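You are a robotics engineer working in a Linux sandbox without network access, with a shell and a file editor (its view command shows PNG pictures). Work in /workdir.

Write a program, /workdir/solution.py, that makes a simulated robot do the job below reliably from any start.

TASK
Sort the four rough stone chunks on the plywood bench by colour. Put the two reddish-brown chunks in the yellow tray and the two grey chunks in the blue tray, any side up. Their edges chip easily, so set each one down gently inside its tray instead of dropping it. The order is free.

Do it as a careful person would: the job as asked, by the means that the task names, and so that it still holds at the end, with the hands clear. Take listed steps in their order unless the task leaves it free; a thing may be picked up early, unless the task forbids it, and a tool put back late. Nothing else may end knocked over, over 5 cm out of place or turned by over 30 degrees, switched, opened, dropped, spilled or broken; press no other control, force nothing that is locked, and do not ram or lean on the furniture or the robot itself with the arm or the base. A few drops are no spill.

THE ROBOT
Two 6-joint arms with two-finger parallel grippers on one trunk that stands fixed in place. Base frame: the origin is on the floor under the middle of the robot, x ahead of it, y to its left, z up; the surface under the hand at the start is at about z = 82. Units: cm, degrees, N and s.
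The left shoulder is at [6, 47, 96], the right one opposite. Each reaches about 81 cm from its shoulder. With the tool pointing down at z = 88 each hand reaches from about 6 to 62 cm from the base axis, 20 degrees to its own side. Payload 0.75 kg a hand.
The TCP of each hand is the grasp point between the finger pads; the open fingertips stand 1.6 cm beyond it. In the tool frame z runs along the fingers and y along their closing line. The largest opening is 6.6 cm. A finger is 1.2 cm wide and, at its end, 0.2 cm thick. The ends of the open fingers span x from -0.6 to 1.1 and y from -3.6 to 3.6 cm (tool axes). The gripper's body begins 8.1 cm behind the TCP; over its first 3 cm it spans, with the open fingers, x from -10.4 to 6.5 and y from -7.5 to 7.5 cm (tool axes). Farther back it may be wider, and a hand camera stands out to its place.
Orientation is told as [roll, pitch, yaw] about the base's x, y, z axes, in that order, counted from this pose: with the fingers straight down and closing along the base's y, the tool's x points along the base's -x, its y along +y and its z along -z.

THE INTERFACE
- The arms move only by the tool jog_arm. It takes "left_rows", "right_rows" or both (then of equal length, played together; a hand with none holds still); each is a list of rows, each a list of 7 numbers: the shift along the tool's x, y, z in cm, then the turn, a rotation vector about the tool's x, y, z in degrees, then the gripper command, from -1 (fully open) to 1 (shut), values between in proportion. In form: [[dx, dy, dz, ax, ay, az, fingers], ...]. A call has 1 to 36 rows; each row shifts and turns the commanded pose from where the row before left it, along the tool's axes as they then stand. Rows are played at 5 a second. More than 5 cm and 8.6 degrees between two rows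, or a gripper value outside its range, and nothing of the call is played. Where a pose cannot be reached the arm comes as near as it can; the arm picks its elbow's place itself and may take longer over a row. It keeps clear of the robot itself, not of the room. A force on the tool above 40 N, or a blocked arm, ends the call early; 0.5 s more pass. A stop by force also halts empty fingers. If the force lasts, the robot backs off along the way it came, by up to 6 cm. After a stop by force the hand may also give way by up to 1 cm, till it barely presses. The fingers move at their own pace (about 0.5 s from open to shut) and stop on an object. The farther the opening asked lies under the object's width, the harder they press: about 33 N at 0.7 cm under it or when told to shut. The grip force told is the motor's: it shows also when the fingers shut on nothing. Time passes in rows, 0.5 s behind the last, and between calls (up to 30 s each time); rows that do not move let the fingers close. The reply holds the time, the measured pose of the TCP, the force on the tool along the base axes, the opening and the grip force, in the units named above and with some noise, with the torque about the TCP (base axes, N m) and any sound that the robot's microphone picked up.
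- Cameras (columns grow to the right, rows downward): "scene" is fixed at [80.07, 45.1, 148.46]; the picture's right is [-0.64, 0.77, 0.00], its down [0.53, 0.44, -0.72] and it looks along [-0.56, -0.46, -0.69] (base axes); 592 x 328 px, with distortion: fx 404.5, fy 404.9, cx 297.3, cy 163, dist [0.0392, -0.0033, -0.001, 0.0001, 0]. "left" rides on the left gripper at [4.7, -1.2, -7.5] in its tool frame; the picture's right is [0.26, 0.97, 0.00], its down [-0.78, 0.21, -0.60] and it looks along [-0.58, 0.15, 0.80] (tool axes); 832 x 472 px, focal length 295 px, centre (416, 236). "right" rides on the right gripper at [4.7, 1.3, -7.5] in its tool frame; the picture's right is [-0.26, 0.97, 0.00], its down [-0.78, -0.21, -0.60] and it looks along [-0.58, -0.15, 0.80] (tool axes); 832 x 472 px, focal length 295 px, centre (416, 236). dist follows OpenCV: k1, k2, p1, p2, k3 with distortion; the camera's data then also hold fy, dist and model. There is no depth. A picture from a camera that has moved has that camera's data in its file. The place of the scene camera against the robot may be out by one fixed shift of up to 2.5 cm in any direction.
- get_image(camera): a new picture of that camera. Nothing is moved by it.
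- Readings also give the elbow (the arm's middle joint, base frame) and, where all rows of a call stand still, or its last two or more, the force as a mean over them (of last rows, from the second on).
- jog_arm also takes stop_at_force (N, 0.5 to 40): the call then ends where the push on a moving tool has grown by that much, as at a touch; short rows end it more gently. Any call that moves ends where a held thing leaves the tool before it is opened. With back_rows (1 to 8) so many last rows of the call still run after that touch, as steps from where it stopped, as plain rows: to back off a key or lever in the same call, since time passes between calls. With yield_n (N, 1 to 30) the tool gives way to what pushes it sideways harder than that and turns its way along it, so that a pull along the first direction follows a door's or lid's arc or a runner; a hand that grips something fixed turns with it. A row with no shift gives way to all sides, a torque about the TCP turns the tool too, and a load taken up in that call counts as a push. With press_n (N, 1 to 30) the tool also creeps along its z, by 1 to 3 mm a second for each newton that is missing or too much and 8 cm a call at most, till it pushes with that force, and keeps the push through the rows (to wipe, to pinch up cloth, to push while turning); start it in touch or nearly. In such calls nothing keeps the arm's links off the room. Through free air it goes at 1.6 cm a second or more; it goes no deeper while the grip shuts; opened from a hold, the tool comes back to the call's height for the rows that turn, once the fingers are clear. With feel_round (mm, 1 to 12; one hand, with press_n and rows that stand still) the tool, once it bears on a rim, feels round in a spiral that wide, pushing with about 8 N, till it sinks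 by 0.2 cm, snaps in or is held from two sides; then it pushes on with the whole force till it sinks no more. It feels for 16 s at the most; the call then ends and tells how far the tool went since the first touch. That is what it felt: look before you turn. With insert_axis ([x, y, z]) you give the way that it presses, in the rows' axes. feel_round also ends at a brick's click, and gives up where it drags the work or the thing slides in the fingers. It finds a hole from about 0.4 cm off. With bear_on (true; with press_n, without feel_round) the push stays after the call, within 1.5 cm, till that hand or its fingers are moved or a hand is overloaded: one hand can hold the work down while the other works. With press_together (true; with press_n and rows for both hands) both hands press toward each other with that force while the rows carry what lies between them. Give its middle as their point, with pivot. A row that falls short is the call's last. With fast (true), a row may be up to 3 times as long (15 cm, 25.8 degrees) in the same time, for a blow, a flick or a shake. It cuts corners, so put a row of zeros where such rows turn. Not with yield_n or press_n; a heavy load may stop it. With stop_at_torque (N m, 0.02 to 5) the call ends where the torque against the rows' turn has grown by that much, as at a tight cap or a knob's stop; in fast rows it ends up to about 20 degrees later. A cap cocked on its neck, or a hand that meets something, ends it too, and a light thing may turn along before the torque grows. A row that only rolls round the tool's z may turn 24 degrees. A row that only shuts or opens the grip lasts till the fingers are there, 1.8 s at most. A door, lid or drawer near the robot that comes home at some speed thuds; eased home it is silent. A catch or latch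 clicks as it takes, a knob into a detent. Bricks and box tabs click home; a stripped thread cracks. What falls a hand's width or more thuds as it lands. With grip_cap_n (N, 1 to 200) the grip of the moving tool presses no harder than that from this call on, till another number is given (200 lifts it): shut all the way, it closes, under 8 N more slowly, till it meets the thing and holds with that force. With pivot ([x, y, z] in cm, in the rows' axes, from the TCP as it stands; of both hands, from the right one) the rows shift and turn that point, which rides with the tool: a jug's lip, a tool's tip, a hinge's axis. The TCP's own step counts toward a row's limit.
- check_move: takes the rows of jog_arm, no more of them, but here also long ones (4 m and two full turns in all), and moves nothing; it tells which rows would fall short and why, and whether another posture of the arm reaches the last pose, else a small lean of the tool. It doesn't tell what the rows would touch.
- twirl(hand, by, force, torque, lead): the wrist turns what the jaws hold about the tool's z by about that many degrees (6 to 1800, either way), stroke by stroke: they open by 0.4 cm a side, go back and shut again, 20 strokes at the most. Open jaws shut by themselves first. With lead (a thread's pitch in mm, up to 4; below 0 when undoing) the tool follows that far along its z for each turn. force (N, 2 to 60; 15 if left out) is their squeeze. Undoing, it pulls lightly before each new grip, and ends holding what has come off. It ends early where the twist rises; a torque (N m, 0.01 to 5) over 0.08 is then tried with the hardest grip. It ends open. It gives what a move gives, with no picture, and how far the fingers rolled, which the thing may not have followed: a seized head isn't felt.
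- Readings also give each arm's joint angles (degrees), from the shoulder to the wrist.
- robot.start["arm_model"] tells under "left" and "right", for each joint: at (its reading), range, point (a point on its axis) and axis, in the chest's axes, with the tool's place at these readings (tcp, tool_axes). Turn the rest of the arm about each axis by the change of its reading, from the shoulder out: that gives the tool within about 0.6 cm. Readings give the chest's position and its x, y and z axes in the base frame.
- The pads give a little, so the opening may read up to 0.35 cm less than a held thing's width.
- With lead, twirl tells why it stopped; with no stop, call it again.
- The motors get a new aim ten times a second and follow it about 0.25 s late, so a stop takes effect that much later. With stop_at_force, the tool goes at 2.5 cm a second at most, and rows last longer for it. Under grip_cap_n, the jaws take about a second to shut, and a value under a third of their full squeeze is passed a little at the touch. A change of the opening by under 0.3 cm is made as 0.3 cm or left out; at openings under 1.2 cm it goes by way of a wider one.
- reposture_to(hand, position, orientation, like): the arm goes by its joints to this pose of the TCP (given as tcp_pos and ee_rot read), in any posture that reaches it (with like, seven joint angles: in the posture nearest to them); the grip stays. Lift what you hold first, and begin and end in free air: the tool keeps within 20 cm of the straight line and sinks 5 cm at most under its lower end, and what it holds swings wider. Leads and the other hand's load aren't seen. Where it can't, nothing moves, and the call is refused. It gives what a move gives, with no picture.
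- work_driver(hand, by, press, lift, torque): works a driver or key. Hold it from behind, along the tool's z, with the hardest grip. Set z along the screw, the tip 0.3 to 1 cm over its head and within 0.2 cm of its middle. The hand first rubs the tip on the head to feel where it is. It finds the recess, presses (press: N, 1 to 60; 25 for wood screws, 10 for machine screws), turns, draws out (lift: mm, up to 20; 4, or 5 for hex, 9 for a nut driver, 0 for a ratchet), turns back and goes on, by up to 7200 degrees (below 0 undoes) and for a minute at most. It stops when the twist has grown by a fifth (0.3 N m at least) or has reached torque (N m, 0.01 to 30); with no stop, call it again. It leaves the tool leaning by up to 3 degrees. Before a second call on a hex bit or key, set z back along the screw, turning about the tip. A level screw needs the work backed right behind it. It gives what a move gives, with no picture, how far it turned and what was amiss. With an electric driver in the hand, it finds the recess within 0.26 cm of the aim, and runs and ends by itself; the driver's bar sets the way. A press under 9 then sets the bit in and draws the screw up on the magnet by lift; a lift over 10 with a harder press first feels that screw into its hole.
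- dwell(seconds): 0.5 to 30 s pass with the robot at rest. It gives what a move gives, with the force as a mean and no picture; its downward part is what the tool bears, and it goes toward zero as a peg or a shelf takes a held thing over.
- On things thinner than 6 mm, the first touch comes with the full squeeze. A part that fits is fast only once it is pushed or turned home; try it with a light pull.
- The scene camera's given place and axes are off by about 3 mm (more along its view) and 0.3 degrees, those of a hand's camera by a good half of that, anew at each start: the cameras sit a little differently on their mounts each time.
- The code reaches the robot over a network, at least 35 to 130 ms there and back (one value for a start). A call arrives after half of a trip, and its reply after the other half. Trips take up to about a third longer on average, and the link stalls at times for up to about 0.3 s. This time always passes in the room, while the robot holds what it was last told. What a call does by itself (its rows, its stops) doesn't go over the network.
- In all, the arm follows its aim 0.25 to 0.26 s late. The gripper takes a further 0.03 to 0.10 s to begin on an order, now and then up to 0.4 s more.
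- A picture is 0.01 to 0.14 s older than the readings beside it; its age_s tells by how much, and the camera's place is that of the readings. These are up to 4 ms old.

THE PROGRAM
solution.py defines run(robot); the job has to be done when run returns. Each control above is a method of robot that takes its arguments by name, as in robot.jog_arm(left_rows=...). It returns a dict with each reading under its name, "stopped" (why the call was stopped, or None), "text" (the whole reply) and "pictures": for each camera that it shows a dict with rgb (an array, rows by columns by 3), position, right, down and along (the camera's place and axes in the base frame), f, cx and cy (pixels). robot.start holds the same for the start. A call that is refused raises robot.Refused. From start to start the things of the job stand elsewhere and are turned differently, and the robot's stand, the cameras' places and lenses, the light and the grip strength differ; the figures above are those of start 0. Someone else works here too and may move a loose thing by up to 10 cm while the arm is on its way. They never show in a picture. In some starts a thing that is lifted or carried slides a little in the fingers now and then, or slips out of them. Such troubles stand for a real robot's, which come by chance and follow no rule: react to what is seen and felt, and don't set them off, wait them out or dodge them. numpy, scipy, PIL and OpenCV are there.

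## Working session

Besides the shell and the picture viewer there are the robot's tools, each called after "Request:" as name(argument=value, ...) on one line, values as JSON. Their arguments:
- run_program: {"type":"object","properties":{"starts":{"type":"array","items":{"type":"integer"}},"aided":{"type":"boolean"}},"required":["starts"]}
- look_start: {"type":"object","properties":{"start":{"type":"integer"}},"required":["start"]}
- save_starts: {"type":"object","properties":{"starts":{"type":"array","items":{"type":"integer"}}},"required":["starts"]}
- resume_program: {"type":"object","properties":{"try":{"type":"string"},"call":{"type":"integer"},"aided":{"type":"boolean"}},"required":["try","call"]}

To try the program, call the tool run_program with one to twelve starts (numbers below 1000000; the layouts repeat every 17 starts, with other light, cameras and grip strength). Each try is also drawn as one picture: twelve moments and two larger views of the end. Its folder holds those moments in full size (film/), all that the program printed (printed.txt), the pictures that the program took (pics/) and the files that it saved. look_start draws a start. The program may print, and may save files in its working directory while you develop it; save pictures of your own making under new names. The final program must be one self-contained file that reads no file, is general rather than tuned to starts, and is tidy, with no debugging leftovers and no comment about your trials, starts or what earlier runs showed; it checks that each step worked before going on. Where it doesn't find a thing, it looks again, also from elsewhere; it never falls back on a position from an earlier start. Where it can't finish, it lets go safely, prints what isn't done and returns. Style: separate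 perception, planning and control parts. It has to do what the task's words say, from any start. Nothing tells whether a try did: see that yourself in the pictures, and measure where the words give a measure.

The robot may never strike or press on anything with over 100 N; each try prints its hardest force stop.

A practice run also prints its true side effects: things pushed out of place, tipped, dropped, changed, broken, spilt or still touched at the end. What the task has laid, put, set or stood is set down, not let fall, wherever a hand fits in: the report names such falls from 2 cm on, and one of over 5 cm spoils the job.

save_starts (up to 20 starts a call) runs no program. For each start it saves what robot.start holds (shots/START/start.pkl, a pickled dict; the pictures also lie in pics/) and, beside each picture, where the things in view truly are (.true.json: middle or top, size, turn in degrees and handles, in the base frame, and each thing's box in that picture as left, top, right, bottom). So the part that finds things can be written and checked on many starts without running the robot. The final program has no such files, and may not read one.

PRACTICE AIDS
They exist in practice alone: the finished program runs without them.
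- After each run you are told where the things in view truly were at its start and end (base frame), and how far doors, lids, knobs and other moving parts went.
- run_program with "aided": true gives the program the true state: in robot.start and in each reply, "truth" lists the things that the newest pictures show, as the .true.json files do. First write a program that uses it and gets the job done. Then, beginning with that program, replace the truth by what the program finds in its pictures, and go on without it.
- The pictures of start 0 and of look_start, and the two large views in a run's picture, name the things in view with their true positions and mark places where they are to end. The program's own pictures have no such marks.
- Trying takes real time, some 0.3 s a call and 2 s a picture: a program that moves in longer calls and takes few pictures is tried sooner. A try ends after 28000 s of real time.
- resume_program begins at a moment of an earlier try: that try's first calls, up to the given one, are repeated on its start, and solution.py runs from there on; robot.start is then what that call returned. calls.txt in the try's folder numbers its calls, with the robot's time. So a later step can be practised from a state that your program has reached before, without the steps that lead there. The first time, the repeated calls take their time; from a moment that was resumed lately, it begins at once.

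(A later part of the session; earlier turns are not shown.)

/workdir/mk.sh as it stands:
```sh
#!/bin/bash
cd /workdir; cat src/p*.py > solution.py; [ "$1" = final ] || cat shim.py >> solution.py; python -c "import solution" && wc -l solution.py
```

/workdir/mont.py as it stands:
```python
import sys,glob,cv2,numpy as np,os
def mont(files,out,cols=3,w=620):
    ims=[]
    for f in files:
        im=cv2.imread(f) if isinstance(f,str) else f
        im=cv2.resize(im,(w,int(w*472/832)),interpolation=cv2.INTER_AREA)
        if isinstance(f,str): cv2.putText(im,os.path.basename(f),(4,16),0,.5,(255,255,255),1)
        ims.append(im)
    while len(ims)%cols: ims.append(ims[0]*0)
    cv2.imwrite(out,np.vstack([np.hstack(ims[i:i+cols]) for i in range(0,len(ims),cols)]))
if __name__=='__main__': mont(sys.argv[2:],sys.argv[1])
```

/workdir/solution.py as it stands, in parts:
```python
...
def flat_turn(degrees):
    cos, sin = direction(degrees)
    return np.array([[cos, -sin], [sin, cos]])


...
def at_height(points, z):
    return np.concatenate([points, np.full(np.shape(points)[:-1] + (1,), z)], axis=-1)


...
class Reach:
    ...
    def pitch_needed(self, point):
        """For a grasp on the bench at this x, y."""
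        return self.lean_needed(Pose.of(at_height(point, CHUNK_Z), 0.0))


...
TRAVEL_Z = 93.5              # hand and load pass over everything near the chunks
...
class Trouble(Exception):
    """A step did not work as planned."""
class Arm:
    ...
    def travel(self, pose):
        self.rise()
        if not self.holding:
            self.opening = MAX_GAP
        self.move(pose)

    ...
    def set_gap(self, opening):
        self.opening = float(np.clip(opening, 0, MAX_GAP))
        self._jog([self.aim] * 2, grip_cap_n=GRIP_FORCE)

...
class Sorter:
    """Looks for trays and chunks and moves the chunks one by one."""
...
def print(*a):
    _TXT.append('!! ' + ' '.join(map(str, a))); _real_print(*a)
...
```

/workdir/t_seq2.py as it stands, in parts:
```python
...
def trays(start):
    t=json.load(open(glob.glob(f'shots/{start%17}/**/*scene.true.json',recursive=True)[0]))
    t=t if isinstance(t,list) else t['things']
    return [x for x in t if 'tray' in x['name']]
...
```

```bash
cd /workdir && sed -n '100,200p' runs/038_start20412/trace.txt | cut -c1-200
```

```text
>> put_in_tray [., <grey [ 51.83 -15.37] w1 t0 s0.16 a17>, <grasp yaw 35 p 0.0 r 0 w 4.53 o 6.60 clear True>, 1.69]
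  60 t195.5 r n7 [37.83, -22.49, 95.88] [-0.4, 0.8, 3.3] lag [ 0.26  0.08 -0.62] F [12.9, 8.6, -0.2] gap 4.62 33.0 
  61 pic right
     fit_tray -> <blue [ 42.99 -22.46] 3> skew [ 1.06 -1.1   0.01] doubt 0.60 
  62 t197.1 r n3 [39.17, -22.47, 91.77] [0.5, -0.6, 3.4] lag [0.2  0.21 0.77] F [0.8, 2.6, 4.6] gap 4.62 33.0 
  63 pic right
     fit_tray -> <blue [ 42.82 -22.12] 3> skew [ 2.84 -0.74 -0.33] doubt 0.21 
     plan_set_down -> [[ 40.62 -22.23], 42.82] 
  64 t199.9 r n7 [40.67, -22.15, 91.34] [-1.4, 1.9, 42.3] lag [-0.1  -0.05  0.34] F [-11.5, -10.9, -3.1] gap 4.62 32.8 
  65 pic right
     fit_tray -> <blue [ 42.8  -22.41] 0> skew [ 2.72 -0.77 -3.14] doubt 0.11 (0.7s)
     plan_set_down -> [[ 40.6  -22.42], 40.05] 
>> feel_down [<[ 40.75 -22.29  84.09] 40 [-2.72  0.77]>, [ 0.  0. -1.]]
  66 t202.2 r n2 [40.69, -22.14, 91.34] [-1.3, 1.8, 40.3] lag [-0.06  0.15  0.34] F [-3.7, -1.9, 0.3] gap 4.62 33.2 
  67 t203.0 r n1 [40.88, -22.01, 90.72] [-1.3, 1.4, 40.3] lag [0.13 0.28 0.72] F [1.4, 1.2, 5.3] gap 4.62 32.9 
  68 t203.8 r n1 [40.83, -22.08, 89.68] [-1.3, 1.3, 40.2] lag [0.08 0.21 0.68] F [1.8, 2.1, 4.0] gap 4.62 33.5 
  69 t204.7 r n1 [40.85, -22.02, 88.58] [-1.2, 1.4, 40.2] lag [0.1  0.27 0.58] F [1.8, 1.2, 5.0] gap 4.62 32.9 
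  70 t205.5 r n1 [40.94, -22.01, 87.69] [-1.2, 1.3, 40.2] lag [0.19 0.28 0.69] F [2.5, 1.2, 5.0] gap 4.62 33.5 
  71 t206.3 r n1 [40.91, -22.01, 86.68] [-1.2, 1.4, 40.2] lag [0.16 0.28 0.68] F [2.3, 2.6, 5.2] gap 4.62 32.9 
  72 t207.1 r n1 [40.96, -21.98, 85.71] [-1.2, 1.3, 40.2] lag [0.21 0.31 0.71] F [1.3, 1.9, 4.1] gap 4.62 32.5 
  73 t207.9 r n1 [41.01, -21.97, 85.1] [-1.2, 1.4, 40.2] lag [0.26 0.32 0.66] F [2.6, 1.3, 5.3] gap 4.62 32.7 
  74 t208.8 r n1 [40.99, -21.97, 84.9] [-1.2, 1.4, 40.2] lag [0.24 0.32 0.72] F [2.1, 2.6, 5.0] gap 4.62 32.6 
  75 t209.6 r n1 [40.96, -22.02, 84.63] [-1.2, 1.3, 40.2] lag [0.21 0.27 0.69] F [2.4, 1.7, 4.9] gap 4.62 32.5 
  76 t210.4 r n1 [40.9, -22.04, 84.39] [-1.2, 1.3, 40.2] lag [0.15 0.25 0.7 ] F [2.3, 2.1, 5.0] gap 4.62 32.6 
  77 t211.2 r n1 [40.94, -22.01, 84.21] [-1.2, 1.3, 40.2] lag [0.19 0.28 0.77] F [1.5, 2.1, 7.0] gap 4.62 33.1 
  78 t212.0 r n1 [40.99, -21.97, 84.2] [-1.2, 1.0, 40.0] lag [0.24 0.32 1.02] F [3.3, 2.6, 11.7] gap 4.62 32.9 
  79 t212.9 r n1 [40.97, -22.0, 84.13] [-1.2, 0.9, 39.9] lag [0.22 0.29 1.19] F [2.4, 2.6, 12.0] gap 4.62 33.3 
  80 t213.7 r n1 [40.96, -21.99, 84.12] [-1.2, 0.9, 40.0] lag [0.21 0.3  0.59] F [-5.1, -2.2, 2.2] gap 4.62 32.3 
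     feel_down -> True 
  81 pic right
     fit_tray -> <blue [ 42.73 -22.13] 4> skew [ 3.25 -0.2  -0.05] doubt 0.11 
  82 t215.4 r n2 [40.86, -22.08, 84.06] [-1.2, 1.4, 40.0] lag [0.11 0.21 0.53] F [-6.8, -3.2, 1.7] gap 5.73 0.0 
  83 t217.2 r n6 [40.47, -22.35, 92.5] [-1.2, 3.4, 39.9] lag [-0.28 -0.06 -1.  ] F [0.2, 1.9, -8.4] gap 5.73 0.0 
>> inspect_tray [grey]
  84 t219.3 r n7 [38.42, -22.5, 99.1] [-0.4, 0.9, 0.2] lag [-0.09 -0.08 -0.9 ] F [3.3, 2.3, -6.6] gap 6.6 0.0 
  85 pic right
     fit_tray -> <blue [ 42.85 -22.07] 3> skew [ 3.29 -0.36 -0.04] doubt 0.38 
     chunks -> [<grey [ 46.27 -20.2 ] w1 t1 s0.18 a17>, <grey [ 40.96 -21.96] w1 t1 s0.17 a19>] 
>> inspect_tray [red]
  86 t222.0 r n9 [30.06, -42.36, 105.85] [0.8, -0.1, 0.1] lag [ 0.07 -0.07 -0.15] F [10.8, 3.3, 4.1] gap 6.6 0.0 
  87 t224.5 l n9 [44.26, 24.71, 100.05] [0.0, 0.1, -41.2] lag [-0.    0.08  0.05] F [-14.7, 9.4, -4.6] gap 6.6 0.1 
  88 pic left
     fit_tray -> <yellow [47.4  21.79] 138> skew [-0.84 -2.08  0.  ] doubt 0.39 
     chunks -> [<red [49.6 18.2] w1 t1 s0.19 a15>, <red [46.54 26.81] w1 t1 s0.17 a18>] 
>> slide_back [red]
     plan_slide -> [<[53.17 23.75 86.  ] -42 [0. 0.]>, <[53.16 21.23 86.  ] -11 [0. 0.]>] 
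  89 t226.5 l n5 [53.13, 23.87, 93.4] [0.0, 0.2, -41.6] lag [-0.04  0.12 -0.1 ] F [-21.6, 9.5, -3.0] gap 6.6 0.1 
>> feel_down [<[53.17 23.75 86.  ] -42 [0. 0.]>, [ 0.  0. -1.]]
  90 t227.7 l n2 [53.15, 23.89, 93.38] [0.0, 0.3, -41.6] lag [-0.02  0.14 -0.12] F [-20.7, 8.8, -4.1] gap 3.59 0.1 
  91 t228.5 l n1 [53.35, 23.81, 92.85] [0.1, 0.0, -41.6] lag [0.18 0.06 0.35] F [1.1, -1.1, 5.5] gap 3.59 0.0 
  92 t229.3 l n1 [53.35, 23.8, 91.92] [0.1, 0.0, -41.6] lag [0.18 0.05 0.42] F [1.8, -0.4, 6.4] gap 3.59 0.0 
  93 t230.2 l n1 [53.36, 23.78, 90.92] [0.1, 0.0, -41.6] lag [0.19 0.03 0.42] F [1.8, -2.0, 6.0] gap 3.59 0.0 
  94 t231.0 l n1 [53.32, 23.79, 89.99] [0.1, -0.1, -41.6] lag [0.15 0.04 0.49] F [2.3, -1.0, 5.7] gap 3.59 0.1 
  95 t231.8 l n1 [53.29, 23.81, 88.93] [0.1, 0.0, -41.6] lag [0.12 0.06 0.43] F [1.8, -0.4, 6.2] gap 3.59 0.0 
  96 t232.6 l n1 [53.31, 23.8, 87.94] [0.1, 0.0, -41.6] lag [0.14 0.05 0.44] F [2.2, -1.8, 5.8] gap 3.59 0.1 
  97 t233.4 l n1 [53.32, 23.79, 87.35] [0.1, 0.0, -41.6] lag [0.15 0.04 0.57] F [3.0, -0.4, 5.0] gap 3.59 0.2 
  98 t234.2 l n1 [53.34, 23.81, 86.89] [0.1, 0.0, -41.7] lag [0.17 0.06 0.53] F [3.1, -0.8, 7.0] gap 3.59 0.1 
  99 t235.1 l n1 [53.34, 23.79, 86.54] [0.1, 0.2, -41.7] lag [0.17 0.04 0.44] F [-1.9, 1.0, 5.4] gap 3.59 0.1 
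  100 t235.9 l n1 [53.4, 23.74, 86.36] [0.1, 0.0, -41.7] lag [ 0.23 -0.01  0.5 ] F [2.8, -0.8, 5.3] gap 3.59 0.1 
  101 t236.7 l n1 [53.37, 23.78, 86.11] [0.1, 0.0, -41.7] lag [0.2  0.03 0.5 ] F [2.8, -1.5, 5.8] gap 3.59 0.0 
  102 t237.5 l n1 [53.39, 23.75, 85.86] [0.1, 0.0, -41.7] lag [0.22 0.   0.5 ] F [2.5, -1.0, 5.3] gap 3.59 0.0 
     feel_down -> False 
  103 t238.7 l n2 [53.39, 23.75, 85.79] [0.2, -0.1, -41.7] lag [0.22 0.   0.44] F [6.2, -2.5, 9.1] gap 0.3 33.4 
  104 t240.5 l n6 [53.45, 21.53, 85.72] [0.3, 0.0, -11.4] lag [0.29 0.3  0.36] F [-20.0, 12.5, 2.7] gap 0.3 33.0 
  105 t242.2 l n2 [53.4, 21.54, 85.56] [0.3, 0.0, -11.5] lag [0.24 0.31 0.2 ] F [11.0, -6.5, 2.0] gap 1.4 0.1 
  106 t244.0 l n6 [53.14, 21.62, 91.06] [1.2, 2.8, -10.9] lag [-0.02  0.39 -2.44] F [2.7, -0.1, -8.7] gap 1.4 0.0 
>> inspect_tray [red]
  107 t245.6 l n5 [45.5, 17.43, 98.29] [1.0, 1.7, -10.9] lag [ 0.55  0.   -1.71] F [19.9, -14.4, 1.6] gap 6.6 0.0 
  108 pic left
     fit_tray -> <yellow [49.15 17.04] 168> skew [-0.72 -1.71  0.  ] doubt 0.33 
     chunks -> [<red [52.29 14.82] w1 t1 s0.19 a15>, <red [45.66 21.04] w1 t1 s0.15 a18>] 
  109 t248.8 l n11 [30.2, 42.2, 105.89] [0.1, 0.3, -0.2] lag [ 0.21 -0.11 -0.11] F [12.2, -3.8, 3.6] gap 6.6 0.0 
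!! Done: 2 of 2 red chunks are known to lie in the yellow tray.
!! Done: 2 of 2 grey chunks are known to lie in the blue tray.
```

View /workdir/runs/038_start20412/film.png

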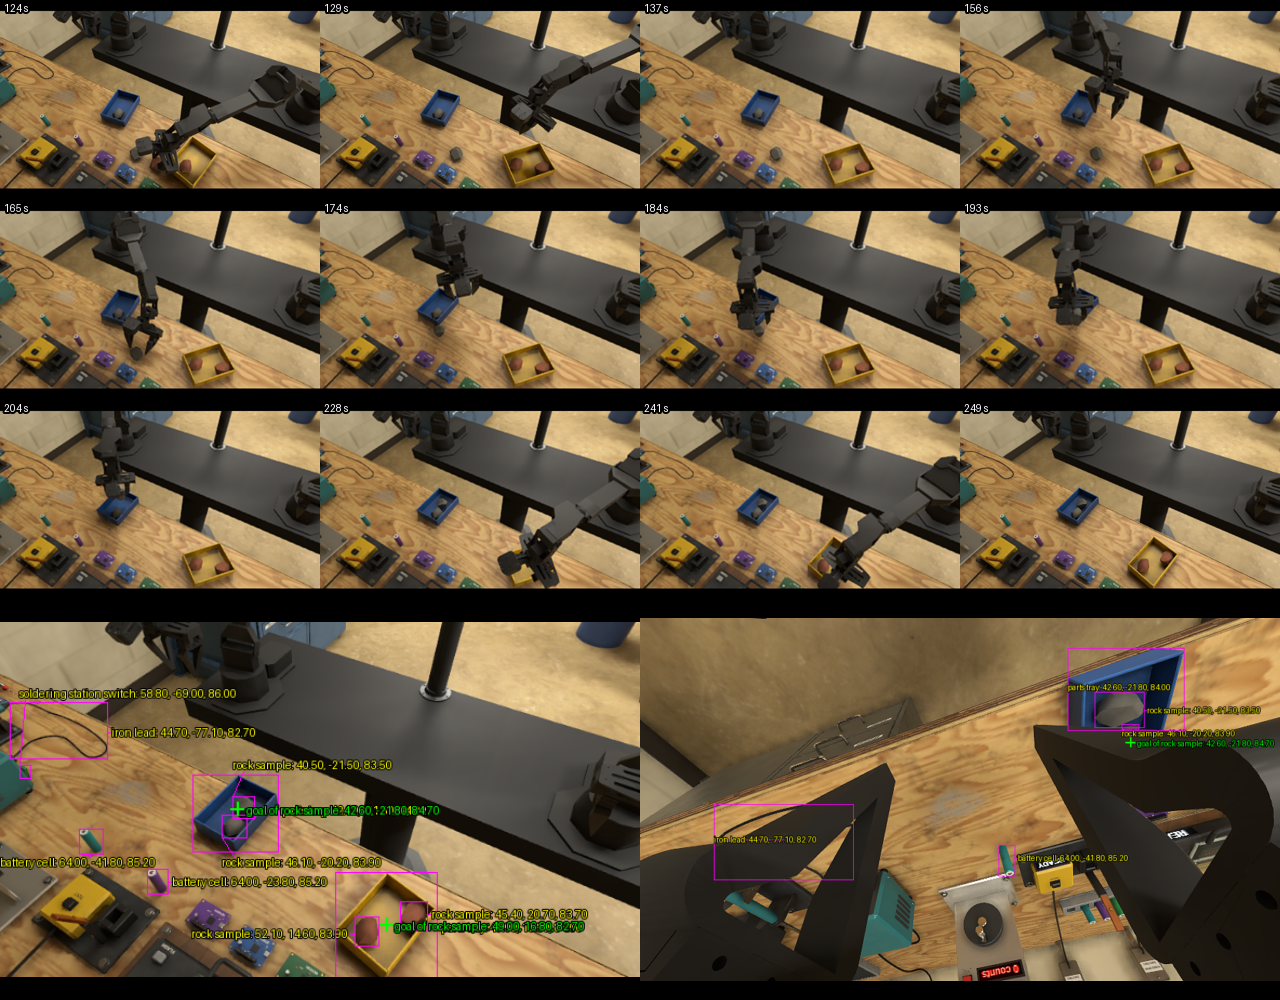

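```bash
cd /workdir && cat > inj_drop.py <<'EOF'

# fault injection: drop chunks over a tray
_put0 = Sorter.put_in_tray
_ST = {'n': 0}
def _put1(self, arm, chunk, grasp, gh):
    rng = _ST.setdefault('rng', np.random.default_rng(int(abs(self.robot.start['left_tcp_pos'][0] * 1000 + self.robot.start['right_tcp_pos'][1] * 77))))
    _ST['n'] += 1
    if _ST['n'] in (1, 4):
        own = self.world.trays[chunk.colour]
        other = [t for t in self.world.trays.values() if t is not own][0]
        tray = other if _ST['n'] == 1 and arm.reach.pitch_needed(other.centre) < 25 else own
        p = tray.centre + flat_turn(tray.yaw) @ (rng.uniform(-1, 1, 2) * [6.5, 4.5])
        print('INJECT drop', chunk.colour, 'over', tray.colour, p)
        arm.travel(replace(arm.aim, position=at_height(p, TRAVEL_Z)))
        arm.set_gap(6.6); arm.set_gap(0)
        raise Trouble('the chunk slipped out of the fingers (injected)')
    return _put0(self, arm, chunk, grasp, gh)
Sorter.put_in_tray = _put1
EOF
./mk.sh && cat inj_drop.py >> solution.py && python3 -c "import solution"
```

```text
1400 solution.py
```

Request:
run_program(starts=[102,104,106,109,111,113,115,118])

```text
start 102: the program ran to its end; ended at 436 s after 316 calls; force stops 0; side effects: rock was dropped, not set down; picture: runs/039_start102/film.png
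truly, at the start (base frame, cm): rock sample middle [33.5, 15.9, 83.5], turned 84.0 degrees; parts tray middle [35.7, 28.1, 84.0], turned -89.0 degrees; rock sample middle [35.6, 7.5, 83.5], turned -73.0 degrees; parts tray middle [45.8, -8.1, 84.0], turned -92.0 degrees; rock sample middle [48.8, 28.3, 83.5], turned -149.0 degrees; rock sample middle [47.2, 5.9, 83.5], turned 68.0 degrees; blue servo horn middle [55.4, 36.5, 86.3], turned to -40.0 degrees (shut -80.0, open 80.0); servo middle [55.7, 38.0, 83.8], turned -86.0 degrees; red servo horn middle [56.0, 44.6, 86.3], turned to 50.0 degrees (shut -80.0, open 80.0); battery cell middle [55.7, -12.0, 85.2], turned -70.0 degrees; circuit board middle [55.9, 20.0, 82.8], turned -92.0 degrees; circuit board middle [55.9, 0.0, 82.8], turned -89.0 degrees; servo middle [55.7, 46.0, 83.8], turned -96.0 degrees; circuit board middle [55.9, 10.0, 82.8], turned -90.0 degrees; servo tester dial middle [70.0, 29.0, 88.2], turned to 0.0 degrees (shut 0.0, open 120.0); board programmer flash key middle [69.2, -2.5, 86.5], slid to -0.0 (shut 0.0, open 0.3)
truly, at the end (base frame, cm): rock sample middle [33.5, 33.5, 83.9], turned 159.0 degrees; parts tray middle [35.7, 29.0, 84.0], turned -89.0 degrees; rock sample middle [45.8, -4.3, 83.9], turned -99.0 degrees; parts tray middle [45.2, -8.5, 84.0], turned -96.0 degrees; rock sample middle [36.1, 26.6, 83.9], turned -40.0 degrees; rock sample middle [42.6, -10.4, 84.8], turned 103.0 degrees; blue servo horn middle [55.4, 36.5, 86.3], turned to -40.0 degrees (shut -80.0, open 80.0); red servo horn middle [56.0, 44.6, 86.3], turned to 50.0 degrees (shut -80.0, open 80.0); servo middle [55.7, 46.0, 83.8], turned -96.0 degrees; servo middle [55.7, 38.0, 83.8], turned -86.0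 degrees; battery cell middle [55.7, -30.0, 85.2], turned -70.0 degrees; iron lead middle [39.7, -67.1, 82.7]; soldering station switch middle [53.8, -59.0, 86.0], turned to -0.0 degrees (shut 0.0, open 24.0); circuit board middle [55.9, 20.0, 82.8], turned -92.0 degrees; soldering station middle [62.0, -64.0, 87.5], turned -90.0 degrees; encoder test rig zero key middle [73.3, -46.0, 99.5], slid to -0.0 (shut 0.0, open 0.3)
truly, parts that move: blue servo horn turns from -80 (shut) to 80 (open) degrees: -40 at the start, -40 to -40 on the way, -40 at the end; red servo horn turns from -80 (shut) to 80 (open) degrees: 50 at the start, 50 to 50 on the way, 50 at the end; servo tester dial turns from 0 (shut) to 120 (open) degrees: 0 at the start, 0 to 0 on the way, 0 at the end; board programmer flash key slides from 0 (shut) to 3 (open) mm: -0 at the start, -0 to -0 on the way, -0 at the end; cell tester contact arm turns from 0 (shut) to 110 (open) degrees: 110 at the start, 110 to 110 on the way, 110 at the end; cell tester test key slides from 0 (shut) to 3 (open) mm: -0 at the start, -0 to -0 on the way, -0 at the end; board programmer firmware dial turns from 0 (shut) to 120 (open) degrees: 0 at the start, 0 to 0 on the way, 0 at the end; board programmer safety lid turns from 0 (shut) to 100 (open) degrees: -0 at the start, -0 to -0 on the way, -0 at the end
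the chunk is no longer where it was
INJECT drop red over yellow [34.72 33.22]
the chunk slipped out of the fingers (injected)
a chunk lies too tight in its own tray to be taken up again, so it stays there
INJECT drop grey over blue [ 48.61 -12.45]
the chunk slipped out of the fingers (injected)
no chunk lies where one was expected
Done: 2 of 2 red chunks are known to lie in the yellow tray.
Not done: 1 of 2 grey chunks are known to lie in the blue tray.

start 104: the program ran to its end; ended at 221 s after 197 calls; force stops 0; side effects: none; picture: runs/039_start104/film.png
truly, at the start (base frame, cm): rock sample middle [38.9, 11.1, 83.5], turned -128.0 degrees; parts tray middle [43.6, 32.3, 84.0], turned -58.0 degrees; rock sample middle [34.5, -3.0, 83.5], turned 153.0 degrees; parts tray middle [41.6, -23.9, 84.0], turned -19.0 degrees; rock sample middle [48.4, 12.3, 83.5], turned 96.0 degrees; rock sample middle [43.7, 3.7, 83.5], turned 170.0 degrees; battery cell middle [55.0, -17.0, 85.2], turned -70.0 degrees; blue servo horn middle [54.7, 31.5, 86.3], turned to -40.0 degrees (shut -80.0, open 80.0); circuit board middle [55.2, -5.0, 82.8], turned -89.0 degrees; circuit board middle [55.2, 15.0, 82.8], turned -92.0 degrees; servo middle [55.0, 33.0, 83.8], turned -86.0 degrees; circuit board middle [55.2, 5.0, 82.8], turned -90.0 degrees; servo middle [55.0, 41.0, 83.8], turned -96.0 degrees; servo tester dial middle [70.0, 24.0, 88.2], turned to 0.0 degrees (shut 0.0, open 120.0); battery cell middle [55.0, -35.0, 85.2], turned -70.0 degrees; board programmer flash key middle [69.2, -7.5, 86.5], slid to -0.0 (shut 0.0, open 0.3)
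truly, at the end (base frame, cm): rock sample middle [42.0, 34.4, 83.9], turned -93.0 degrees; parts tray middle [43.3, 32.4, 84.0], turned -58.0 degrees; rock sample middle [46.0, -26.3, 83.7], turned -57.0 degrees; parts tray middle [42.7, -22.4, 84.0], turned -21.0 degrees; rock sample middle [45.4, 29.3, 83.9], turned 38.0 degrees; rock sample middle [42.0, -20.9, 83.9], turned 21.0 degrees; red servo horn middle [55.3, 39.6, 86.3], turned to 50.0 degrees (shut -80.0, open 80.0); servo middle [55.0, 41.0, 83.8], turned -96.0 degrees; blue servo horn middle [54.7, 31.5, 86.3], turned to -40.0 degrees (shut -80.0, open 80.0); battery cell middle [55.0, -35.0, 85.2], turned -70.0 degrees; servo middle [55.0, 33.0, 83.8], turned -86.0 degrees; soldering station switch middle [53.8, -64.0, 86.0], turned to -0.0 degrees (shut 0.0, open 24.0); iron lead middle [39.7, -72.1, 82.7]; battery cell middle [55.0, -17.0, 85.2], turned -70.0 degrees; circuit board middle [55.2, 15.0, 82.8], turned -92.0 degrees; encoder test rig zero key middle [73.3, -51.0, 99.5], slid to -0.0 (shut 0.0, open 0.3)
truly, parts that move: blue servo horn turns from -80 (shut) to 80 (open) degrees: -40 at the start, -40 to -40 on the way, -40 at the end; servo tester dial turns from 0 (shut) to 120 (open) degrees: 0 at the start, 0 to 0 on the way, 0 at the end; board programmer flash key slides from 0 (shut) to 3 (open) mm: -0 at the start, -0 to -0 on the way, -0 at the end; cell tester contact arm turns from 0 (shut) to 110 (open) degrees: 110 at the start, 110 to 110 on the way, 110 at the end; cell tester test key slides from 0 (shut) to 3 (open) mm: -0 at the start, -0 to -0 on the way, -0 at the end; soldering station heat dial turns from 0 (shut) to 120 (open) degrees: 0 at the start, 0 to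 0 on the way, 0 at the end; board programmer safety lid turns from 0 (shut) to 100 (open) degrees: -0 at the start, -0 to -0 on the way, -0 at the end; red servo horn turns from -80 (shut) to 80 (open) degrees: 50 at the start, 50 to 50 on the way, 50 at the end
INJECT drop grey over blue [ 40.71 -20.32]
the chunk slipped out of the fingers (injected)
a chunk lies too tight in its own tray to be taken up again, so it stays there
INJECT drop grey over blue [ 45.75 -23.27]
the chunk slipped out of the fingers (injected)
Done: 2 of 2 red chunks are known to lie in the yellow tray.
Done: 2 of 2 grey chunks are known to lie in the blue tray.

start 106: the program ran to its end; ended at 208 s after 186 calls; force stops 0; side effects: rock was dropped, not set down; picture: runs/039_start106/film.png
truly, at the start (base frame, cm): rock sample middle [33.3, -1.6, 83.5], turned -101.0 degrees; parts tray middle [46.6, 25.9, 84.0], turned -82.0 degrees; rock sample middle [35.8, -9.4, 83.5], turned 58.0 degrees; parts tray middle [42.8, -24.4, 84.0], turned -120.0 degrees; rock sample middle [40.6, 13.2, 83.5], turned 148.0 degrees; rock sample middle [45.1, -9.7, 83.5], turned -151.0 degrees; circuit board middle [59.2, 8.3, 82.8], turned -92.0 degrees; blue servo horn middle [58.7, 24.8, 86.3], turned to -40.0 degrees (shut -80.0, open 80.0); circuit board middle [59.2, -1.7, 82.8], turned -90.0 degrees; servo middle [59.0, 26.3, 83.8], turned -86.0 degrees; red servo horn middle [59.3, 32.9, 86.3], turned to 50.0 degrees (shut -80.0, open 80.0); servo middle [59.0, 34.3, 83.8], turned -96.0 degrees; circuit board middle [59.2, -11.7, 82.8], turned -89.0 degrees; servo tester dial middle [70.0, 19.0, 88.2], turned to 0.0 degrees (shut 0.0, open 120.0); battery cell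 middle [59.0, -23.7, 85.2], turned -70.0 degrees; board programmer safety lid middle [71.3, -0.2, 87.6], turned to -0.0 degrees (shut 0.0, open 100.0)
truly, at the end (base frame, cm): rock sample middle [47.2, 22.4, 83.9], turned -70.0 degrees; parts tray middle [46.6, 25.9, 84.0], turned -82.0 degrees; rock sample middle [43.4, -30.8, 84.4], turned -111.0 degrees; parts tray middle [42.6, -25.6, 84.0], turned -120.0 degrees; rock sample middle [49.3, 27.4, 83.9], turned 113.0 degrees; rock sample middle [42.8, -24.2, 83.9], turned -45.0 degrees; battery cell middle [59.0, -41.7, 85.2], turned -70.0 degrees; red servo horn middle [59.3, 32.9, 86.3], turned to 50.0 degrees (shut -80.0, open 80.0); servo middle [59.0, 34.3, 83.8], turned -96.0 degrees; blue servo horn middle [58.7, 24.8, 86.3], turned to -40.0 degrees (shut -80.0, open 80.0); servo middle [59.0, 26.3, 83.8], turned -86.0 degrees; battery cell middle [59.0, -23.7, 85.2], turned -70.0 degrees; soldering station switch middle [53.8, -69.0, 86.0], turned to -0.0 degrees (shut 0.0, open 24.0); iron lead middle [39.7, -77.1, 82.7]
truly, parts that move: blue servo horn turns from -80 (shut) to 80 (open) degrees: -40 at the start, -40 to -40 on the way, -40 at the end; red servo horn turns from -80 (shut) to 80 (open) degrees: 50 at the start, 50 to 50 on the way, 50 at the end; servo tester dial turns from 0 (shut) to 120 (open) degrees: 0 at the start, 0 to 0 on the way, 0 at the end; board programmer safety lid turns from 0 (shut) to 100 (open) degrees: -0 at the start, -0 to -0 on the way, -0 at the end; soldering station switch turns from 0 (shut) to 24 (open) degrees: -0 at the start, -0 to -0 on the way, -0 at the end; cell tester contact arm turns from 0 (shut) to 110 (open) degrees: 110 at the start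, 110 to 110 on the way, 110 at the end; cell tester test key slides from 0 (shut) to 3 (open) mm: -0 at the start, -0 to -0 on the way, -0 at the end; board programmer flash key slides from 0 (shut) to 3 (open) mm: -0 at the start, -0 to -0 on the way, -0 at the end
the chunk is no longer where it was
INJECT drop grey over blue [ 48.42 -20.75]
the chunk slipped out of the fingers (injected)
a chunk lies too tight in its own tray to be taken up again, so it stays there
the chunk slipped out of the fingers
INJECT drop red over yellow [48.94 25.89]
the chunk slipped out of the fingers (injected)
a chunk lies too tight in its own tray to be taken up again, so it stays there
Done: 2 of 2 red chunks are known to lie in the yellow tray.
Done: 2 of 2 grey chunks are known to lie in the blue tray.

start 109: the program ran to its end; ended at 229 s after 200 calls; force stops 0; side effects: rock was dropped, not set down; rock was dropped, not set down; picture: runs/039_start109/film.png
truly, at the start (base frame, cm): rock sample middle [42.5, 15.6, 83.5], turned 33.0 degrees; parts tray middle [39.6, 29.8, 84.0], turned 122.0 degrees; rock sample middle [34.8, 3.6, 83.5], turned -140.0 degrees; parts tray middle [39.2, -24.6, 84.0], turned 5.0 degrees; rock sample middle [34.0, 11.9, 83.5], turned -132.0 degrees; rock sample middle [47.0, -6.6, 83.5], turned -136.0 degrees; blue servo horn middle [54.9, 26.5, 86.3], turned to -40.0 degrees (shut -80.0, open 80.0); battery cell middle [55.2, -22.0, 85.2], turned -70.0 degrees; servo middle [55.2, 28.0, 83.8], turned -86.0 degrees; red servo horn middle [55.5, 34.6, 86.3], turned to 50.0 degrees (shut -80.0, open 80.0); circuit board middle [55.4, -10.0, 82.8], turned -89.0 degrees; servo middle [55.2, 36.0, 83.8],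 turned -96.0 degrees; circuit board middle [55.4, 0.0, 82.8], turned -90.0 degrees; circuit board middle [55.4, 10.0, 82.8], turned -92.0 degrees; battery cell middle [55.2, -40.0, 85.2], turned -70.0 degrees; servo tester dial middle [70.0, 19.0, 88.2], turned to 0.0 degrees (shut 0.0, open 120.0)
truly, at the end (base frame, cm): rock sample middle [39.7, 28.8, 83.9], turned -50.0 degrees; parts tray middle [38.7, 30.4, 84.0], turned 125.0 degrees; rock sample middle [42.2, -24.3, 83.7], turned 79.0 degrees; parts tray middle [39.2, -24.6, 84.0], turned 5.0 degrees; rock sample middle [36.3, 34.7, 83.9], turned -130.0 degrees; rock sample middle [36.6, -24.5, 83.9], turned -126.0 degrees; battery cell middle [55.2, -40.0, 85.2], turned -70.0 degrees; servo middle [55.2, 36.0, 83.8], turned -96.0 degrees; blue servo horn middle [54.9, 26.5, 86.3], turned to -40.0 degrees (shut -80.0, open 80.0); servo middle [55.2, 28.0, 83.8], turned -86.0 degrees; battery cell middle [55.2, -22.0, 85.2], turned -70.0 degrees; iron lead middle [39.7, -77.1, 82.7]
truly, parts that move: blue servo horn turns from -80 (shut) to 80 (open) degrees: -40 at the start, -40 to -40 on the way, -40 at the end; red servo horn turns from -80 (shut) to 80 (open) degrees: 50 at the start, 50 to 50 on the way, 50 at the end; servo tester dial turns from 0 (shut) to 120 (open) degrees: 0 at the start, 0 to 0 on the way, 0 at the end; board programmer flash key slides from 0 (shut) to 3 (open) mm: -0 at the start, -0 to -0 on the way, -0 at the end; cell tester test key slides from 0 (shut) to 3 (open) mm: -0 at the start, -0 to -0 on the way, -0 at the end; cell tester contact arm turns from 0 (shut) to 110 (open) degrees: 110 at the start, 110 to 110 on the way, 110 at the end; board programmer safety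 lid turns from 0 (shut) to 100 (open) degrees: -0 at the start, -0 to -0 on the way, -0 at the end; board programmer firmware dial turns from 0 (shut) to 120 (open) degrees: 0 at the start, 0 to 0 on the way, 0 at the end
INJECT drop grey over blue [ 39.67 -27.19]
the chunk slipped out of the fingers (injected)
INJECT drop red over yellow [38.45 34.48]
the chunk slipped out of the fingers (injected)
a chunk lies too tight in its own tray to be taken up again, so it stays there
Done: 2 of 2 red chunks are known to lie in the yellow tray.
Done: 2 of 2 grey chunks are known to lie in the blue tray.

start 111: the program ran to its end; ended at 266 s after 243 calls; force stops 0; side effects: rock was dropped, not set down; rock was dropped, not set down; picture: runs/039_start111/film.png
truly, at the start (base frame, cm): rock sample middle [35.2, 8.6, 83.5], turned 22.0 degrees; parts tray middle [37.4, 33.4, 84.0], turned 69.0 degrees; rock sample middle [37.0, 0.8, 83.5], turned -56.0 degrees; parts tray middle [44.3, -18.3, 84.0], turned 80.0 degrees; rock sample middle [46.6, 12.4, 83.5], turned 14.0 degrees; rock sample middle [48.1, 2.3, 83.5], turned -85.0 degrees; circuit board middle [55.6, -5.0, 82.8], turned -89.0 degrees; blue servo horn middle [55.1, 31.5, 86.3], turned to -40.0 degrees (shut -80.0, open 80.0); battery cell middle [55.4, -17.0, 85.2], turned -70.0 degrees; circuit board middle [55.6, 5.0, 82.8], turned -90.0 degrees; servo middle [55.4, 33.0, 83.8], turned -86.0 degrees; red servo horn middle [55.7, 39.6, 86.3], turned to 50.0 degrees (shut -80.0, open 80.0); servo middle [55.4, 41.0, 83.8], turned -96.0 degrees; circuit board middle [55.6, 15.0, 82.8], turned -92.0 degrees; board programmer flash key middle [69.2, -7.5, 86.5], slid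 to -0.0 (shut 0.0, open 0.3); servo tester dial middle [70.0, 24.0, 88.2], turned to 0.0 degrees (shut 0.0, open 120.0)
truly, at the end (base frame, cm): rock sample middle [38.6, 30.4, 83.6], turned 99.0 degrees; parts tray middle [37.2, 33.1, 84.0], turned 70.0 degrees; rock sample middle [43.6, -14.3, 83.9], turned 20.0 degrees; parts tray middle [43.3, -17.8, 84.0], turned 79.0 degrees; rock sample middle [38.5, 36.1, 83.9], turned 83.0 degrees; rock sample middle [42.8, -19.2, 83.9], turned -25.0 degrees; red servo horn middle [55.7, 39.6, 86.3], turned to 50.0 degrees (shut -80.0, open 80.0); blue servo horn middle [55.1, 31.5, 86.3], turned to -40.0 degrees (shut -80.0, open 80.0); servo middle [55.4, 41.0, 83.8], turned -96.0 degrees; battery cell middle [55.4, -35.0, 85.2], turned -70.0 degrees; servo middle [55.4, 33.0, 83.8], turned -86.0 degrees; soldering station switch middle [53.8, -64.0, 86.0], turned to -0.0 degrees (shut 0.0, open 24.0); iron lead middle [39.7, -72.1, 82.7]; battery cell middle [55.4, -17.0, 85.2], turned -70.0 degrees; circuit board middle [55.6, 15.0, 82.8], turned -92.0 degrees; encoder test rig zero key middle [73.3, -51.0, 99.5], slid to -0.0 (shut 0.0, open 0.3)
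truly, parts that move: blue servo horn turns from -80 (shut) to 80 (open) degrees: -40 at the start, -40 to -40 on the way, -40 at the end; red servo horn turns from -80 (shut) to 80 (open) degrees: 50 at the start, 50 to 50 on the way, 50 at the end; board programmer flash key slides from 0 (shut) to 3 (open) mm: -0 at the start, -0 to -0 on the way, -0 at the end; servo tester dial turns from 0 (shut) to 120 (open) degrees: 0 at the start, 0 to 0 on the way, 0 at the end; cell tester contact arm turns from 0 (shut) to 110 (open) degrees: 110 at the start, 110 to 110 on the way, 110 at the end; cell tester test key slides from 0 (shut) to 3 (open) mm: -0 at the start, -0 to -0 on the way, -0 at the end; board programmer safety lid turns from 0 (shut) to 100 (open) degrees: -0 at the start, -0 to -0 on the way, -0 at the end; board programmer firmware dial turns from 0 (shut) to 120 (open) degrees: 0 at the start, 0 to 0 on the way, 0 at the end
INJECT drop grey over blue [ 43.14 -18.84]
the chunk slipped out of the fingers (injected)
the chunk slipped out of the fingers
the chunk slipped out of the fingers
INJECT drop red over yellow [31.92 29.87]
the chunk slipped out of the fingers (injected)
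a chunk lies too tight in its own tray to be taken up again, so it stays there
Done: 2 of 2 red chunks are known to lie in the yellow tray.
Done: 2 of 2 grey chunks are known to lie in the blue tray.

start 113: the program ran to its end; ended at 196 s after 155 calls; force stops 0; side effects: rock was dropped, not set down; picture: runs/039_start113/film.png
truly, at the start (base frame, cm): rock sample middle [33.8, 4.0, 83.5], turned 2.0 degrees; parts tray middle [37.9, 18.3, 84.0], turned 65.0 degrees; rock sample middle [37.8, -2.8, 83.5], turned -159.0 degrees; parts tray middle [44.6, -27.3, 84.0], turned 91.0 degrees; rock sample middle [46.6, 3.8, 83.5], turned -140.0 degrees; rock sample middle [45.6, -6.6, 83.5], turned -76.0 degrees; circuit board middle [55.1, 10.0, 82.8], turned -92.0 degrees; blue servo horn middle [54.6, 26.5, 86.3], turned to -40.0 degrees (shut -80.0, open 80.0); circuit board middle [55.1, 0.0, 82.8], turned -90.0 degrees; servo middle [54.9, 28.0, 83.8], turned -86.0 degrees; battery cell middle [54.9, -22.0, 85.2], turned -70.0 degrees; circuit board middle [55.1, -10.0, 82.8], turned -89.0 degrees; servo tester dial middle [70.0, 19.0, 88.2], turned to 0.0 degrees (shut 0.0, open 120.0); battery cell middle [54.9, -40.0, 85.2], turned -70.0 degrees; board programmer safety lid middle [71.3, -0.2, 87.6], turned to -0.0 degrees (shut 0.0, open 100.0)
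truly, at the end (base frame, cm): rock sample middle [36.1, 14.7, 83.9], turned 49.0 degrees; parts tray middle [37.7, 18.3, 84.0], turned 66.0 degrees; rock sample middle [42.1, -24.1, 83.9], turned -177.0 degrees; parts tray middle [44.2, -27.1, 84.0], turned 92.0 degrees; rock sample middle [35.5, 19.8, 84.3], turned -61.0 degrees; rock sample middle [44.2, -29.0, 83.9], turned 74.0 degrees; battery cell middle [54.9, -40.0, 85.2], turned -70.0 degrees; servo middle [54.9, 36.0, 83.8], turned -96.0 degrees; servo middle [54.9, 28.0, 83.8], turned -86.0 degrees; battery cell middle [54.9, -22.0, 85.2], turned -70.0 degrees; soldering station switch middle [53.8, -69.0, 86.0], turned to -0.0 degrees (shut 0.0, open 24.0); iron lead middle [39.7, -77.1, 82.7]
truly, parts that move: blue servo horn turns from -80 (shut) to 80 (open) degrees: -40 at the start, -40 to -40 on the way, -40 at the end; servo tester dial turns from 0 (shut) to 120 (open) degrees: 0 at the start, 0 to 0 on the way, 0 at the end; board programmer safety lid turns from 0 (shut) to 100 (open) degrees: -0 at the start, -0 to -0 on the way, -0 at the end; soldering station switch turns from 0 (shut) to 24 (open) degrees: -0 at the start, -0 to -0 on the way, -0 at the end; cell tester test key slides from 0 (shut) to 3 (open) mm: -0 at the start, -0 to -0 on the way, -0 at the end; cell tester contact arm turns from 0 (shut) to 110 (open) degrees: 110 at the start, 110 to 110 on the way, 110 at the end; board programmer flash key slides from 0 (shut) to 3 (open) mm: -0 at the start, -0 to -0 on the way, -0 at the end; encoder test rig handwheel turns from 0 (shut) to 360 (open) degrees: 0 at the start, 0 to 0 on the way, 0 at the end
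INJECT drop grey over blue [ 42.39 -25.4 ]
the chunk slipped out of the fingers (injected)
a chunk lies too tight in its own tray to be taken up again, so it stays there
INJECT drop red over yellow [41.78 18.39]
the chunk slipped out of the fingers (injected)
a chunk lies too tight in its own tray to be taken up again, so it stays there
Done: 2 of 2 red chunks are known to lie in the yellow tray.
Done: 2 of 2 grey chunks are known to lie in the blue tray.

start 115: the program ran to its end; ended at 303 s after 286 calls; force stops 0; side effects: rock was dropped, not set down; picture: runs/039_start115/film.png
truly, at the start (base frame, cm): rock sample middle [36.4, 12.6, 83.5], turned -6.0 degrees; parts tray middle [38.5, 35.9, 84.0], turned 121.0 degrees; rock sample middle [34.7, 2.1, 83.5], turned -101.0 degrees; parts tray middle [39.3, -20.0, 84.0], turned -169.0 degrees; rock sample middle [45.0, 7.1, 83.5], turned 178.0 degrees; rock sample middle [45.3, -4.4, 83.5], turned 73.0 degrees; blue servo horn middle [51.5, 31.5, 86.3], turned to -40.0 degrees (shut -80.0, open 80.0); servo middle [51.8, 33.0, 83.8], turned -86.0 degrees; circuit board middle [52.0, 15.0, 82.8], turned -92.0 degrees; battery cell middle [51.8, -17.0, 85.2], turned -70.0 degrees; circuit board middle [52.0, -5.0, 82.8], turned -89.0 degrees; servo middle [51.8, 41.0, 83.8], turned -96.0 degrees; servo tester dial middle [65.0, 24.0, 88.2], turned to 0.0 degrees (shut 0.0, open 120.0); circuit board middle [52.0, 5.0, 82.8], turned -90.0 degrees; board programmer flash key middle [64.2, -7.5, 86.5], slid to -0.0 (shut 0.0, open 0.3); board programmer safety lid middle [66.3, 4.8, 87.6], turned to -0.0 degrees (shut 0.0, open 100.0)
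truly, at the end (base frame, cm): rock sample middle [37.1, 36.4, 83.9], turned -62.0 degrees; parts tray middle [37.1, 37.2, 84.0], turned 126.0 degrees; rock sample middle [37.8, -19.8, 83.9], turned -135.0 degrees; parts tray middle [39.2, -19.9, 84.0], turned -168.0 degrees; rock sample middle [34.7, 40.9, 83.7], turned 168.0 degrees; rock sample middle [43.5, -18.2, 83.9], turned 93.0 degrees; red servo horn middle [52.1, 39.6, 86.3], turned to 50.0 degrees (shut -80.0, open 80.0); battery cell middle [51.8, -35.0, 85.2], turned -70.0 degrees; servo middle [51.8, 41.0, 83.8], turned -96.0 degrees; blue servo horn middle [51.5, 31.5, 86.3], turned to -40.0 degrees (shut -80.0, open 80.0); servo middle [51.8, 33.0, 83.8], turned -86.0 degrees; soldering station switch middle [48.8, -64.0, 86.0], turned to -0.0 degrees (shut 0.0, open 24.0); iron lead middle [34.7, -72.1, 82.7]; battery cell middle [51.8, -17.0, 85.2], turned -70.0 degrees; soldering station heat dial middle [48.2, -70.8, 85.4], turned to 0.0 degrees (shut 0.0, open 120.0); encoder test rig zero key middle [68.3, -51.0, 99.5], slid to -0.0 (shut 0.0, open 0.3)
truly, parts that move: blue servo horn turns from -80 (shut) to 80 (open) degrees: -40 at the start, -40 to -40 on the way, -40 at the end; servo tester dial turns from 0 (shut) to 120 (open) degrees: 0 at the start, 0 to 0 on the way, 0 at the end; board programmer flash key slides from 0 (shut) to 3 (open) mm: -0 at the start, -0 to -0 on the way, -0 at the end; board programmer safety lid turns from 0 (shut) to 100 (open) degrees: -0 at the start, -0 to -0 on the way, -0 at the end; cell tester contact arm turns from 0 (shut) to 110 (open) degrees: 110 at the start, 110 to 110 on the way, 110 at the end; cell tester test key slides from 0 (shut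) to 3 (open) mm: -0 at the start, -0 to -0 on the way, -0 at the end; board programmer firmware dial turns from 0 (shut) to 120 (open) degrees: 0 at the start, 0 to 0 on the way, 0 at the end; soldering station switch turns from 0 (shut) to 24 (open) degrees: -0 at the start, -0 to -0 on the way, -0 at the end
INJECT drop grey over blue [ 37.94 -23.78]
the chunk slipped out of the fingers
no chunk lies where one was expected
the chunk slipped out of the fingers
INJECT drop red over yellow [39.36 38.19]
the chunk slipped out of the fingers (injected)
no chunk lies where one was expected
Done: 2 of 2 red chunks are known to lie in the yellow tray.
Done: 2 of 2 grey chunks are known to lie in the blue tray.

start 118: the program ran to its end; ended at 204 s after 198 calls; force stops 0; side effects: none; picture: runs/039_start118/film.png
truly, at the start (base frame, cm): rock sample middle [42.0, 4.1, 83.5], turned -70.0 degrees; parts tray middle [38.6, 26.2, 84.0], turned -6.0 degrees; rock sample middle [39.7, -4.8, 83.5], turned -170.0 degrees; parts tray middle [47.8, -29.1, 84.0], turned 57.0 degrees; rock sample middle [50.5, 8.5, 83.5], turned 107.0 degrees; rock sample middle [49.9, -1.0, 83.5], turned -151.0 degrees; battery cell middle [59.0, -20.0, 85.2], turned -70.0 degrees; circuit board middle [59.2, -8.0, 82.8], turned -89.0 degrees; circuit board middle [59.2, 2.0, 82.8], turned -90.0 degrees; board programmer flash key middle [69.2, -7.5, 86.5], slid to -0.0 (shut 0.0, open 0.3); circuit board middle [59.2, 12.0, 82.8], turned -92.0 degrees; battery cell middle [59.0, -38.0, 85.2], turned -70.0 degrees; cell tester contact arm middle [72.4, -20.0, 93.5], turned to 110.0 degrees (shut 0.0, open 110.0); blue servo horn middle [58.7, 28.5, 86.3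], turned to -40.0 degrees (shut -80.0, open 80.0); cell tester test key middle [70.2, -28.0, 86.7], slid to -0.0 (shut 0.0, open 0.3); board programmer safety lid middle [71.3, 4.8, 87.6], turned to -0.0 degrees (shut 0.0, open 100.0)
truly, at the end (base frame, cm): rock sample middle [41.5, 25.7, 83.9], turned -14.0 degrees; parts tray middle [38.6, 26.2, 84.0], turned -6.0 degrees; rock sample middle [48.4, -25.3, 83.7], turned 170.0 degrees; parts tray middle [47.7, -29.2, 84.0], turned 56.0 degrees; rock sample middle [35.7, 26.1, 83.9], turned 159.0 degrees; rock sample middle [47.4, -31.2, 83.9], turned -157.0 degrees; red servo horn middle [59.3, 36.6, 86.3], turned to 50.0 degrees (shut -80.0, open 80.0); battery cell middle [59.0, -38.0, 85.2], turned -70.0 degrees; servo middle [59.0, 38.0, 83.8], turned -96.0 degrees; blue servo horn middle [58.7, 28.5, 86.3], turned to -40.0 degrees (shut -80.0, open 80.0); soldering station switch middle [53.8, -64.0, 86.0], turned to -0.0 degrees (shut 0.0, open 24.0); servo middle [59.0, 30.0, 83.8], turned -86.0 degrees; iron lead middle [39.7, -72.1, 82.7]; battery cell middle [59.0, -20.0, 85.2], turned -70.0 degrees; encoder test rig zero key middle [73.3, -51.0, 99.5], slid to -0.0 (shut 0.0, open 0.3)
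truly, parts that move: board programmer flash key slides from 0 (shut) to 3 (open) mm: -0 at the start, -0 to -0 on the way, -0 at the end; cell tester contact arm turns from 0 (shut) to 110 (open) degrees: 110 at the start, 110 to 110 on the way, 110 at the end; blue servo horn turns from -80 (shut) to 80 (open) degrees: -40 at the start, -40 to -40 on the way, -40 at the end; cell tester test key slides from 0 (shut) to 3 (open) mm: -0 at the start, -0 to -0 on the way, -0 at the end; board programmer safety lid turns from 0 (shut) to 100 (open) degrees: -0 at the start, -0 to -0 on the way, -0 at the end; red servo horn turns from -80 (shut) to 80 (open) degrees: 50 at the start, 50 to 50 on the way, 50 at the end; soldering station switch turns from 0 (shut) to 24 (open) degrees: -0 at the start, -0 to -0 on the way, -0 at the end; encoder test rig handwheel turns from 0 (shut) to 360 (open) degrees: 0 at the start, 0 to 0 on the way, 0 at the end
INJECT drop grey over blue [ 47.83 -21.99]
the chunk slipped out of the fingers (injected)
no chunk lies where one was expected
INJECT drop grey over blue [ 45.94 -26.79]
the chunk slipped out of the fingers (injected)
a chunk lies too tight in its own tray to be taken up again, so it stays there
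Done: 2 of 2 red chunks are known to lie in the yellow tray.
Done: 2 of 2 grey chunks are known to lie in the blue tray.
```

```bash
cd /workdir && grep -n "INJECT\|>> inspect\|>> move_chunk\|chunks ->\|!!\|pic \|plan_grasp" runs/039_start102/trace.txt | sed -n '/INJECT drop grey/,$p' | head -24 | cut -c1-200; ls runs/039_start102/pics/*.png | xargs -n1 basename | tr '\n' ' '
```

```text
289:!! INJECT drop grey over blue [ 48.61 -12.45]
293:!! the chunk slipped out of the fingers (injected)
294:>> inspect_tray [grey]
296:  195 pic right
298:     chunks -> [<grey [46.27 -3.84] w1 t1 s0.18 a18>, <red [35.26 37.39] w0 t1 s0.15 a19>, <red [37.74 30.9 ] w1 t1 s0.14 a10>] 
299:>> inspect_tray [red]
302:  198 pic left
304:     chunks -> [<red [35.94 26.73] w1 t1 s0.18 a16>, <red [32.83 33.49] w1 t1 s0.14 a20>, <grey [ 44.87 -14.31] w1 t1 s0.13 a15>, <grey [ 47.77 -34.32] w1 t0 s0.10 a13>, <grey [ 45.12 -35.3 ] w1 t
307:  200 pic scene
308:     chunks -> [<grey [47.47 -4.66] w1 t1 s0.17 a17>, <red [35.05 32.19] w1 t1 s0.15 a18>, <grey [44.08 -9.74] w1 t1 s0.13 a12>, <red [37.62 26.07] w1 t1 s0.12 a11>, <grey [ 65.97 -14.22] w0 t0 s0
311:>> move_chunk [<grey [ 65.97 -14.22] w0 t0 s0.05 a24>]
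313:  202 pic right
314:     chunks -> [] 
315:!! no chunk lies where one was expected
316:>> inspect_tray [grey]
318:  204 pic right
320:     chunks -> [<grey [46.34 -4.  ] w1 t1 s0.18 a18>, <red [35.91 35.45] w0 t1 s0.08 a20>] 
321:>> inspect_tray [red]
324:  207 pic left
326:     chunks -> [<red [35.97 26.72] w1 t1 s0.18 a16>, <red [32.88 33.5 ] w1 t1 s0.14 a20>, <grey [ 44.64 -13.57] w1 t1 s0.14 a11>, <grey [ 47.86 -34.28] w1 t0 s0.12 a16>] 
329:  209 pic left
330:     chunks -> [<red [35.28 27.04] w1 t1 s0.19 a16>, <grey [63.52 28.73] w0 t0 s0.14 a17>, <red [32.13 33.83] w1 t1 s0.13 a21>, <grey [ 43.69 -10.4 ] w0 t1 s0.12 a14>] 
334:  212 pic right
335:     chunks -> [<grey [47.1 -5.7] w1 t1 s0.18 a18>, <grey [ 43.74 -11.81] w1 t1 s0.15 a15>] 
000_left.png 000_right.png 000_scene.png 004_scene.png 006_right.png 010_left.png 013_left.png 015_left.png 017_left.png 021_left.png 023_left.png 025_left.png 037_left.png 047_left.png 049_left.png 052_left.png 054_left.png 057_left.png 068_left.png 073_left.png 075_left.png 078_left.png 096_left.png 101_left.png 105_right.png 108_right.png 110_right.png 121_right.png 127_right.png 129_right.png 132_right.png 148_right.png 153_right.png 157_left.png 159_left.png 161_left.png 163_left.png 174_left.png 201_right.png 203_right.png 206_right.png 216_right.png 225_right.png 229_left.png 231_scene.png 233_right.png 235_right.png 239_left.png 241_left.png 244_right.png 248_left.png 251_right.png 254_left.png 257_right.png 261_left.png 264_right.png 268_left.png 271_right.png 274_left.png 278_right.png 281_left.png 284_right.png 288_left.png 291_right.png 294_left.png 297_right.png 299_scene.png 301_left.png 304_right.png 307_left.png 311_right.png 314_left.png 317_right.png 320_left.png 324_right.png 327_left.png 330_right.png 333_left.png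 337_right.png 340_left.png 343_right.png 346_left.png 350_right.png 353_left.png 356_right.png 
```

```bash
cd /workdir && python3 mont.py m1.png runs/039_start102/pics/{225_right,235_right,244_right}.png && ls runs/039_start106/pics/*right.png | tail -1 && python3 mont.py m2.png $(ls runs/039_start106/pics/*right.png | tail -1) $(ls runs/039_start113/pics/*left.png | tail -1) $(ls runs/039_start104/pics/*right.png | tail -1) && python3 -c "
import cv2,numpy as np
cv2.imwrite('m1.png',np.vstack([cv2.imread('m1.png'),cv2.imread('m2.png')]))"
```

```text
runs/039_start106/pics/215_right.png
```

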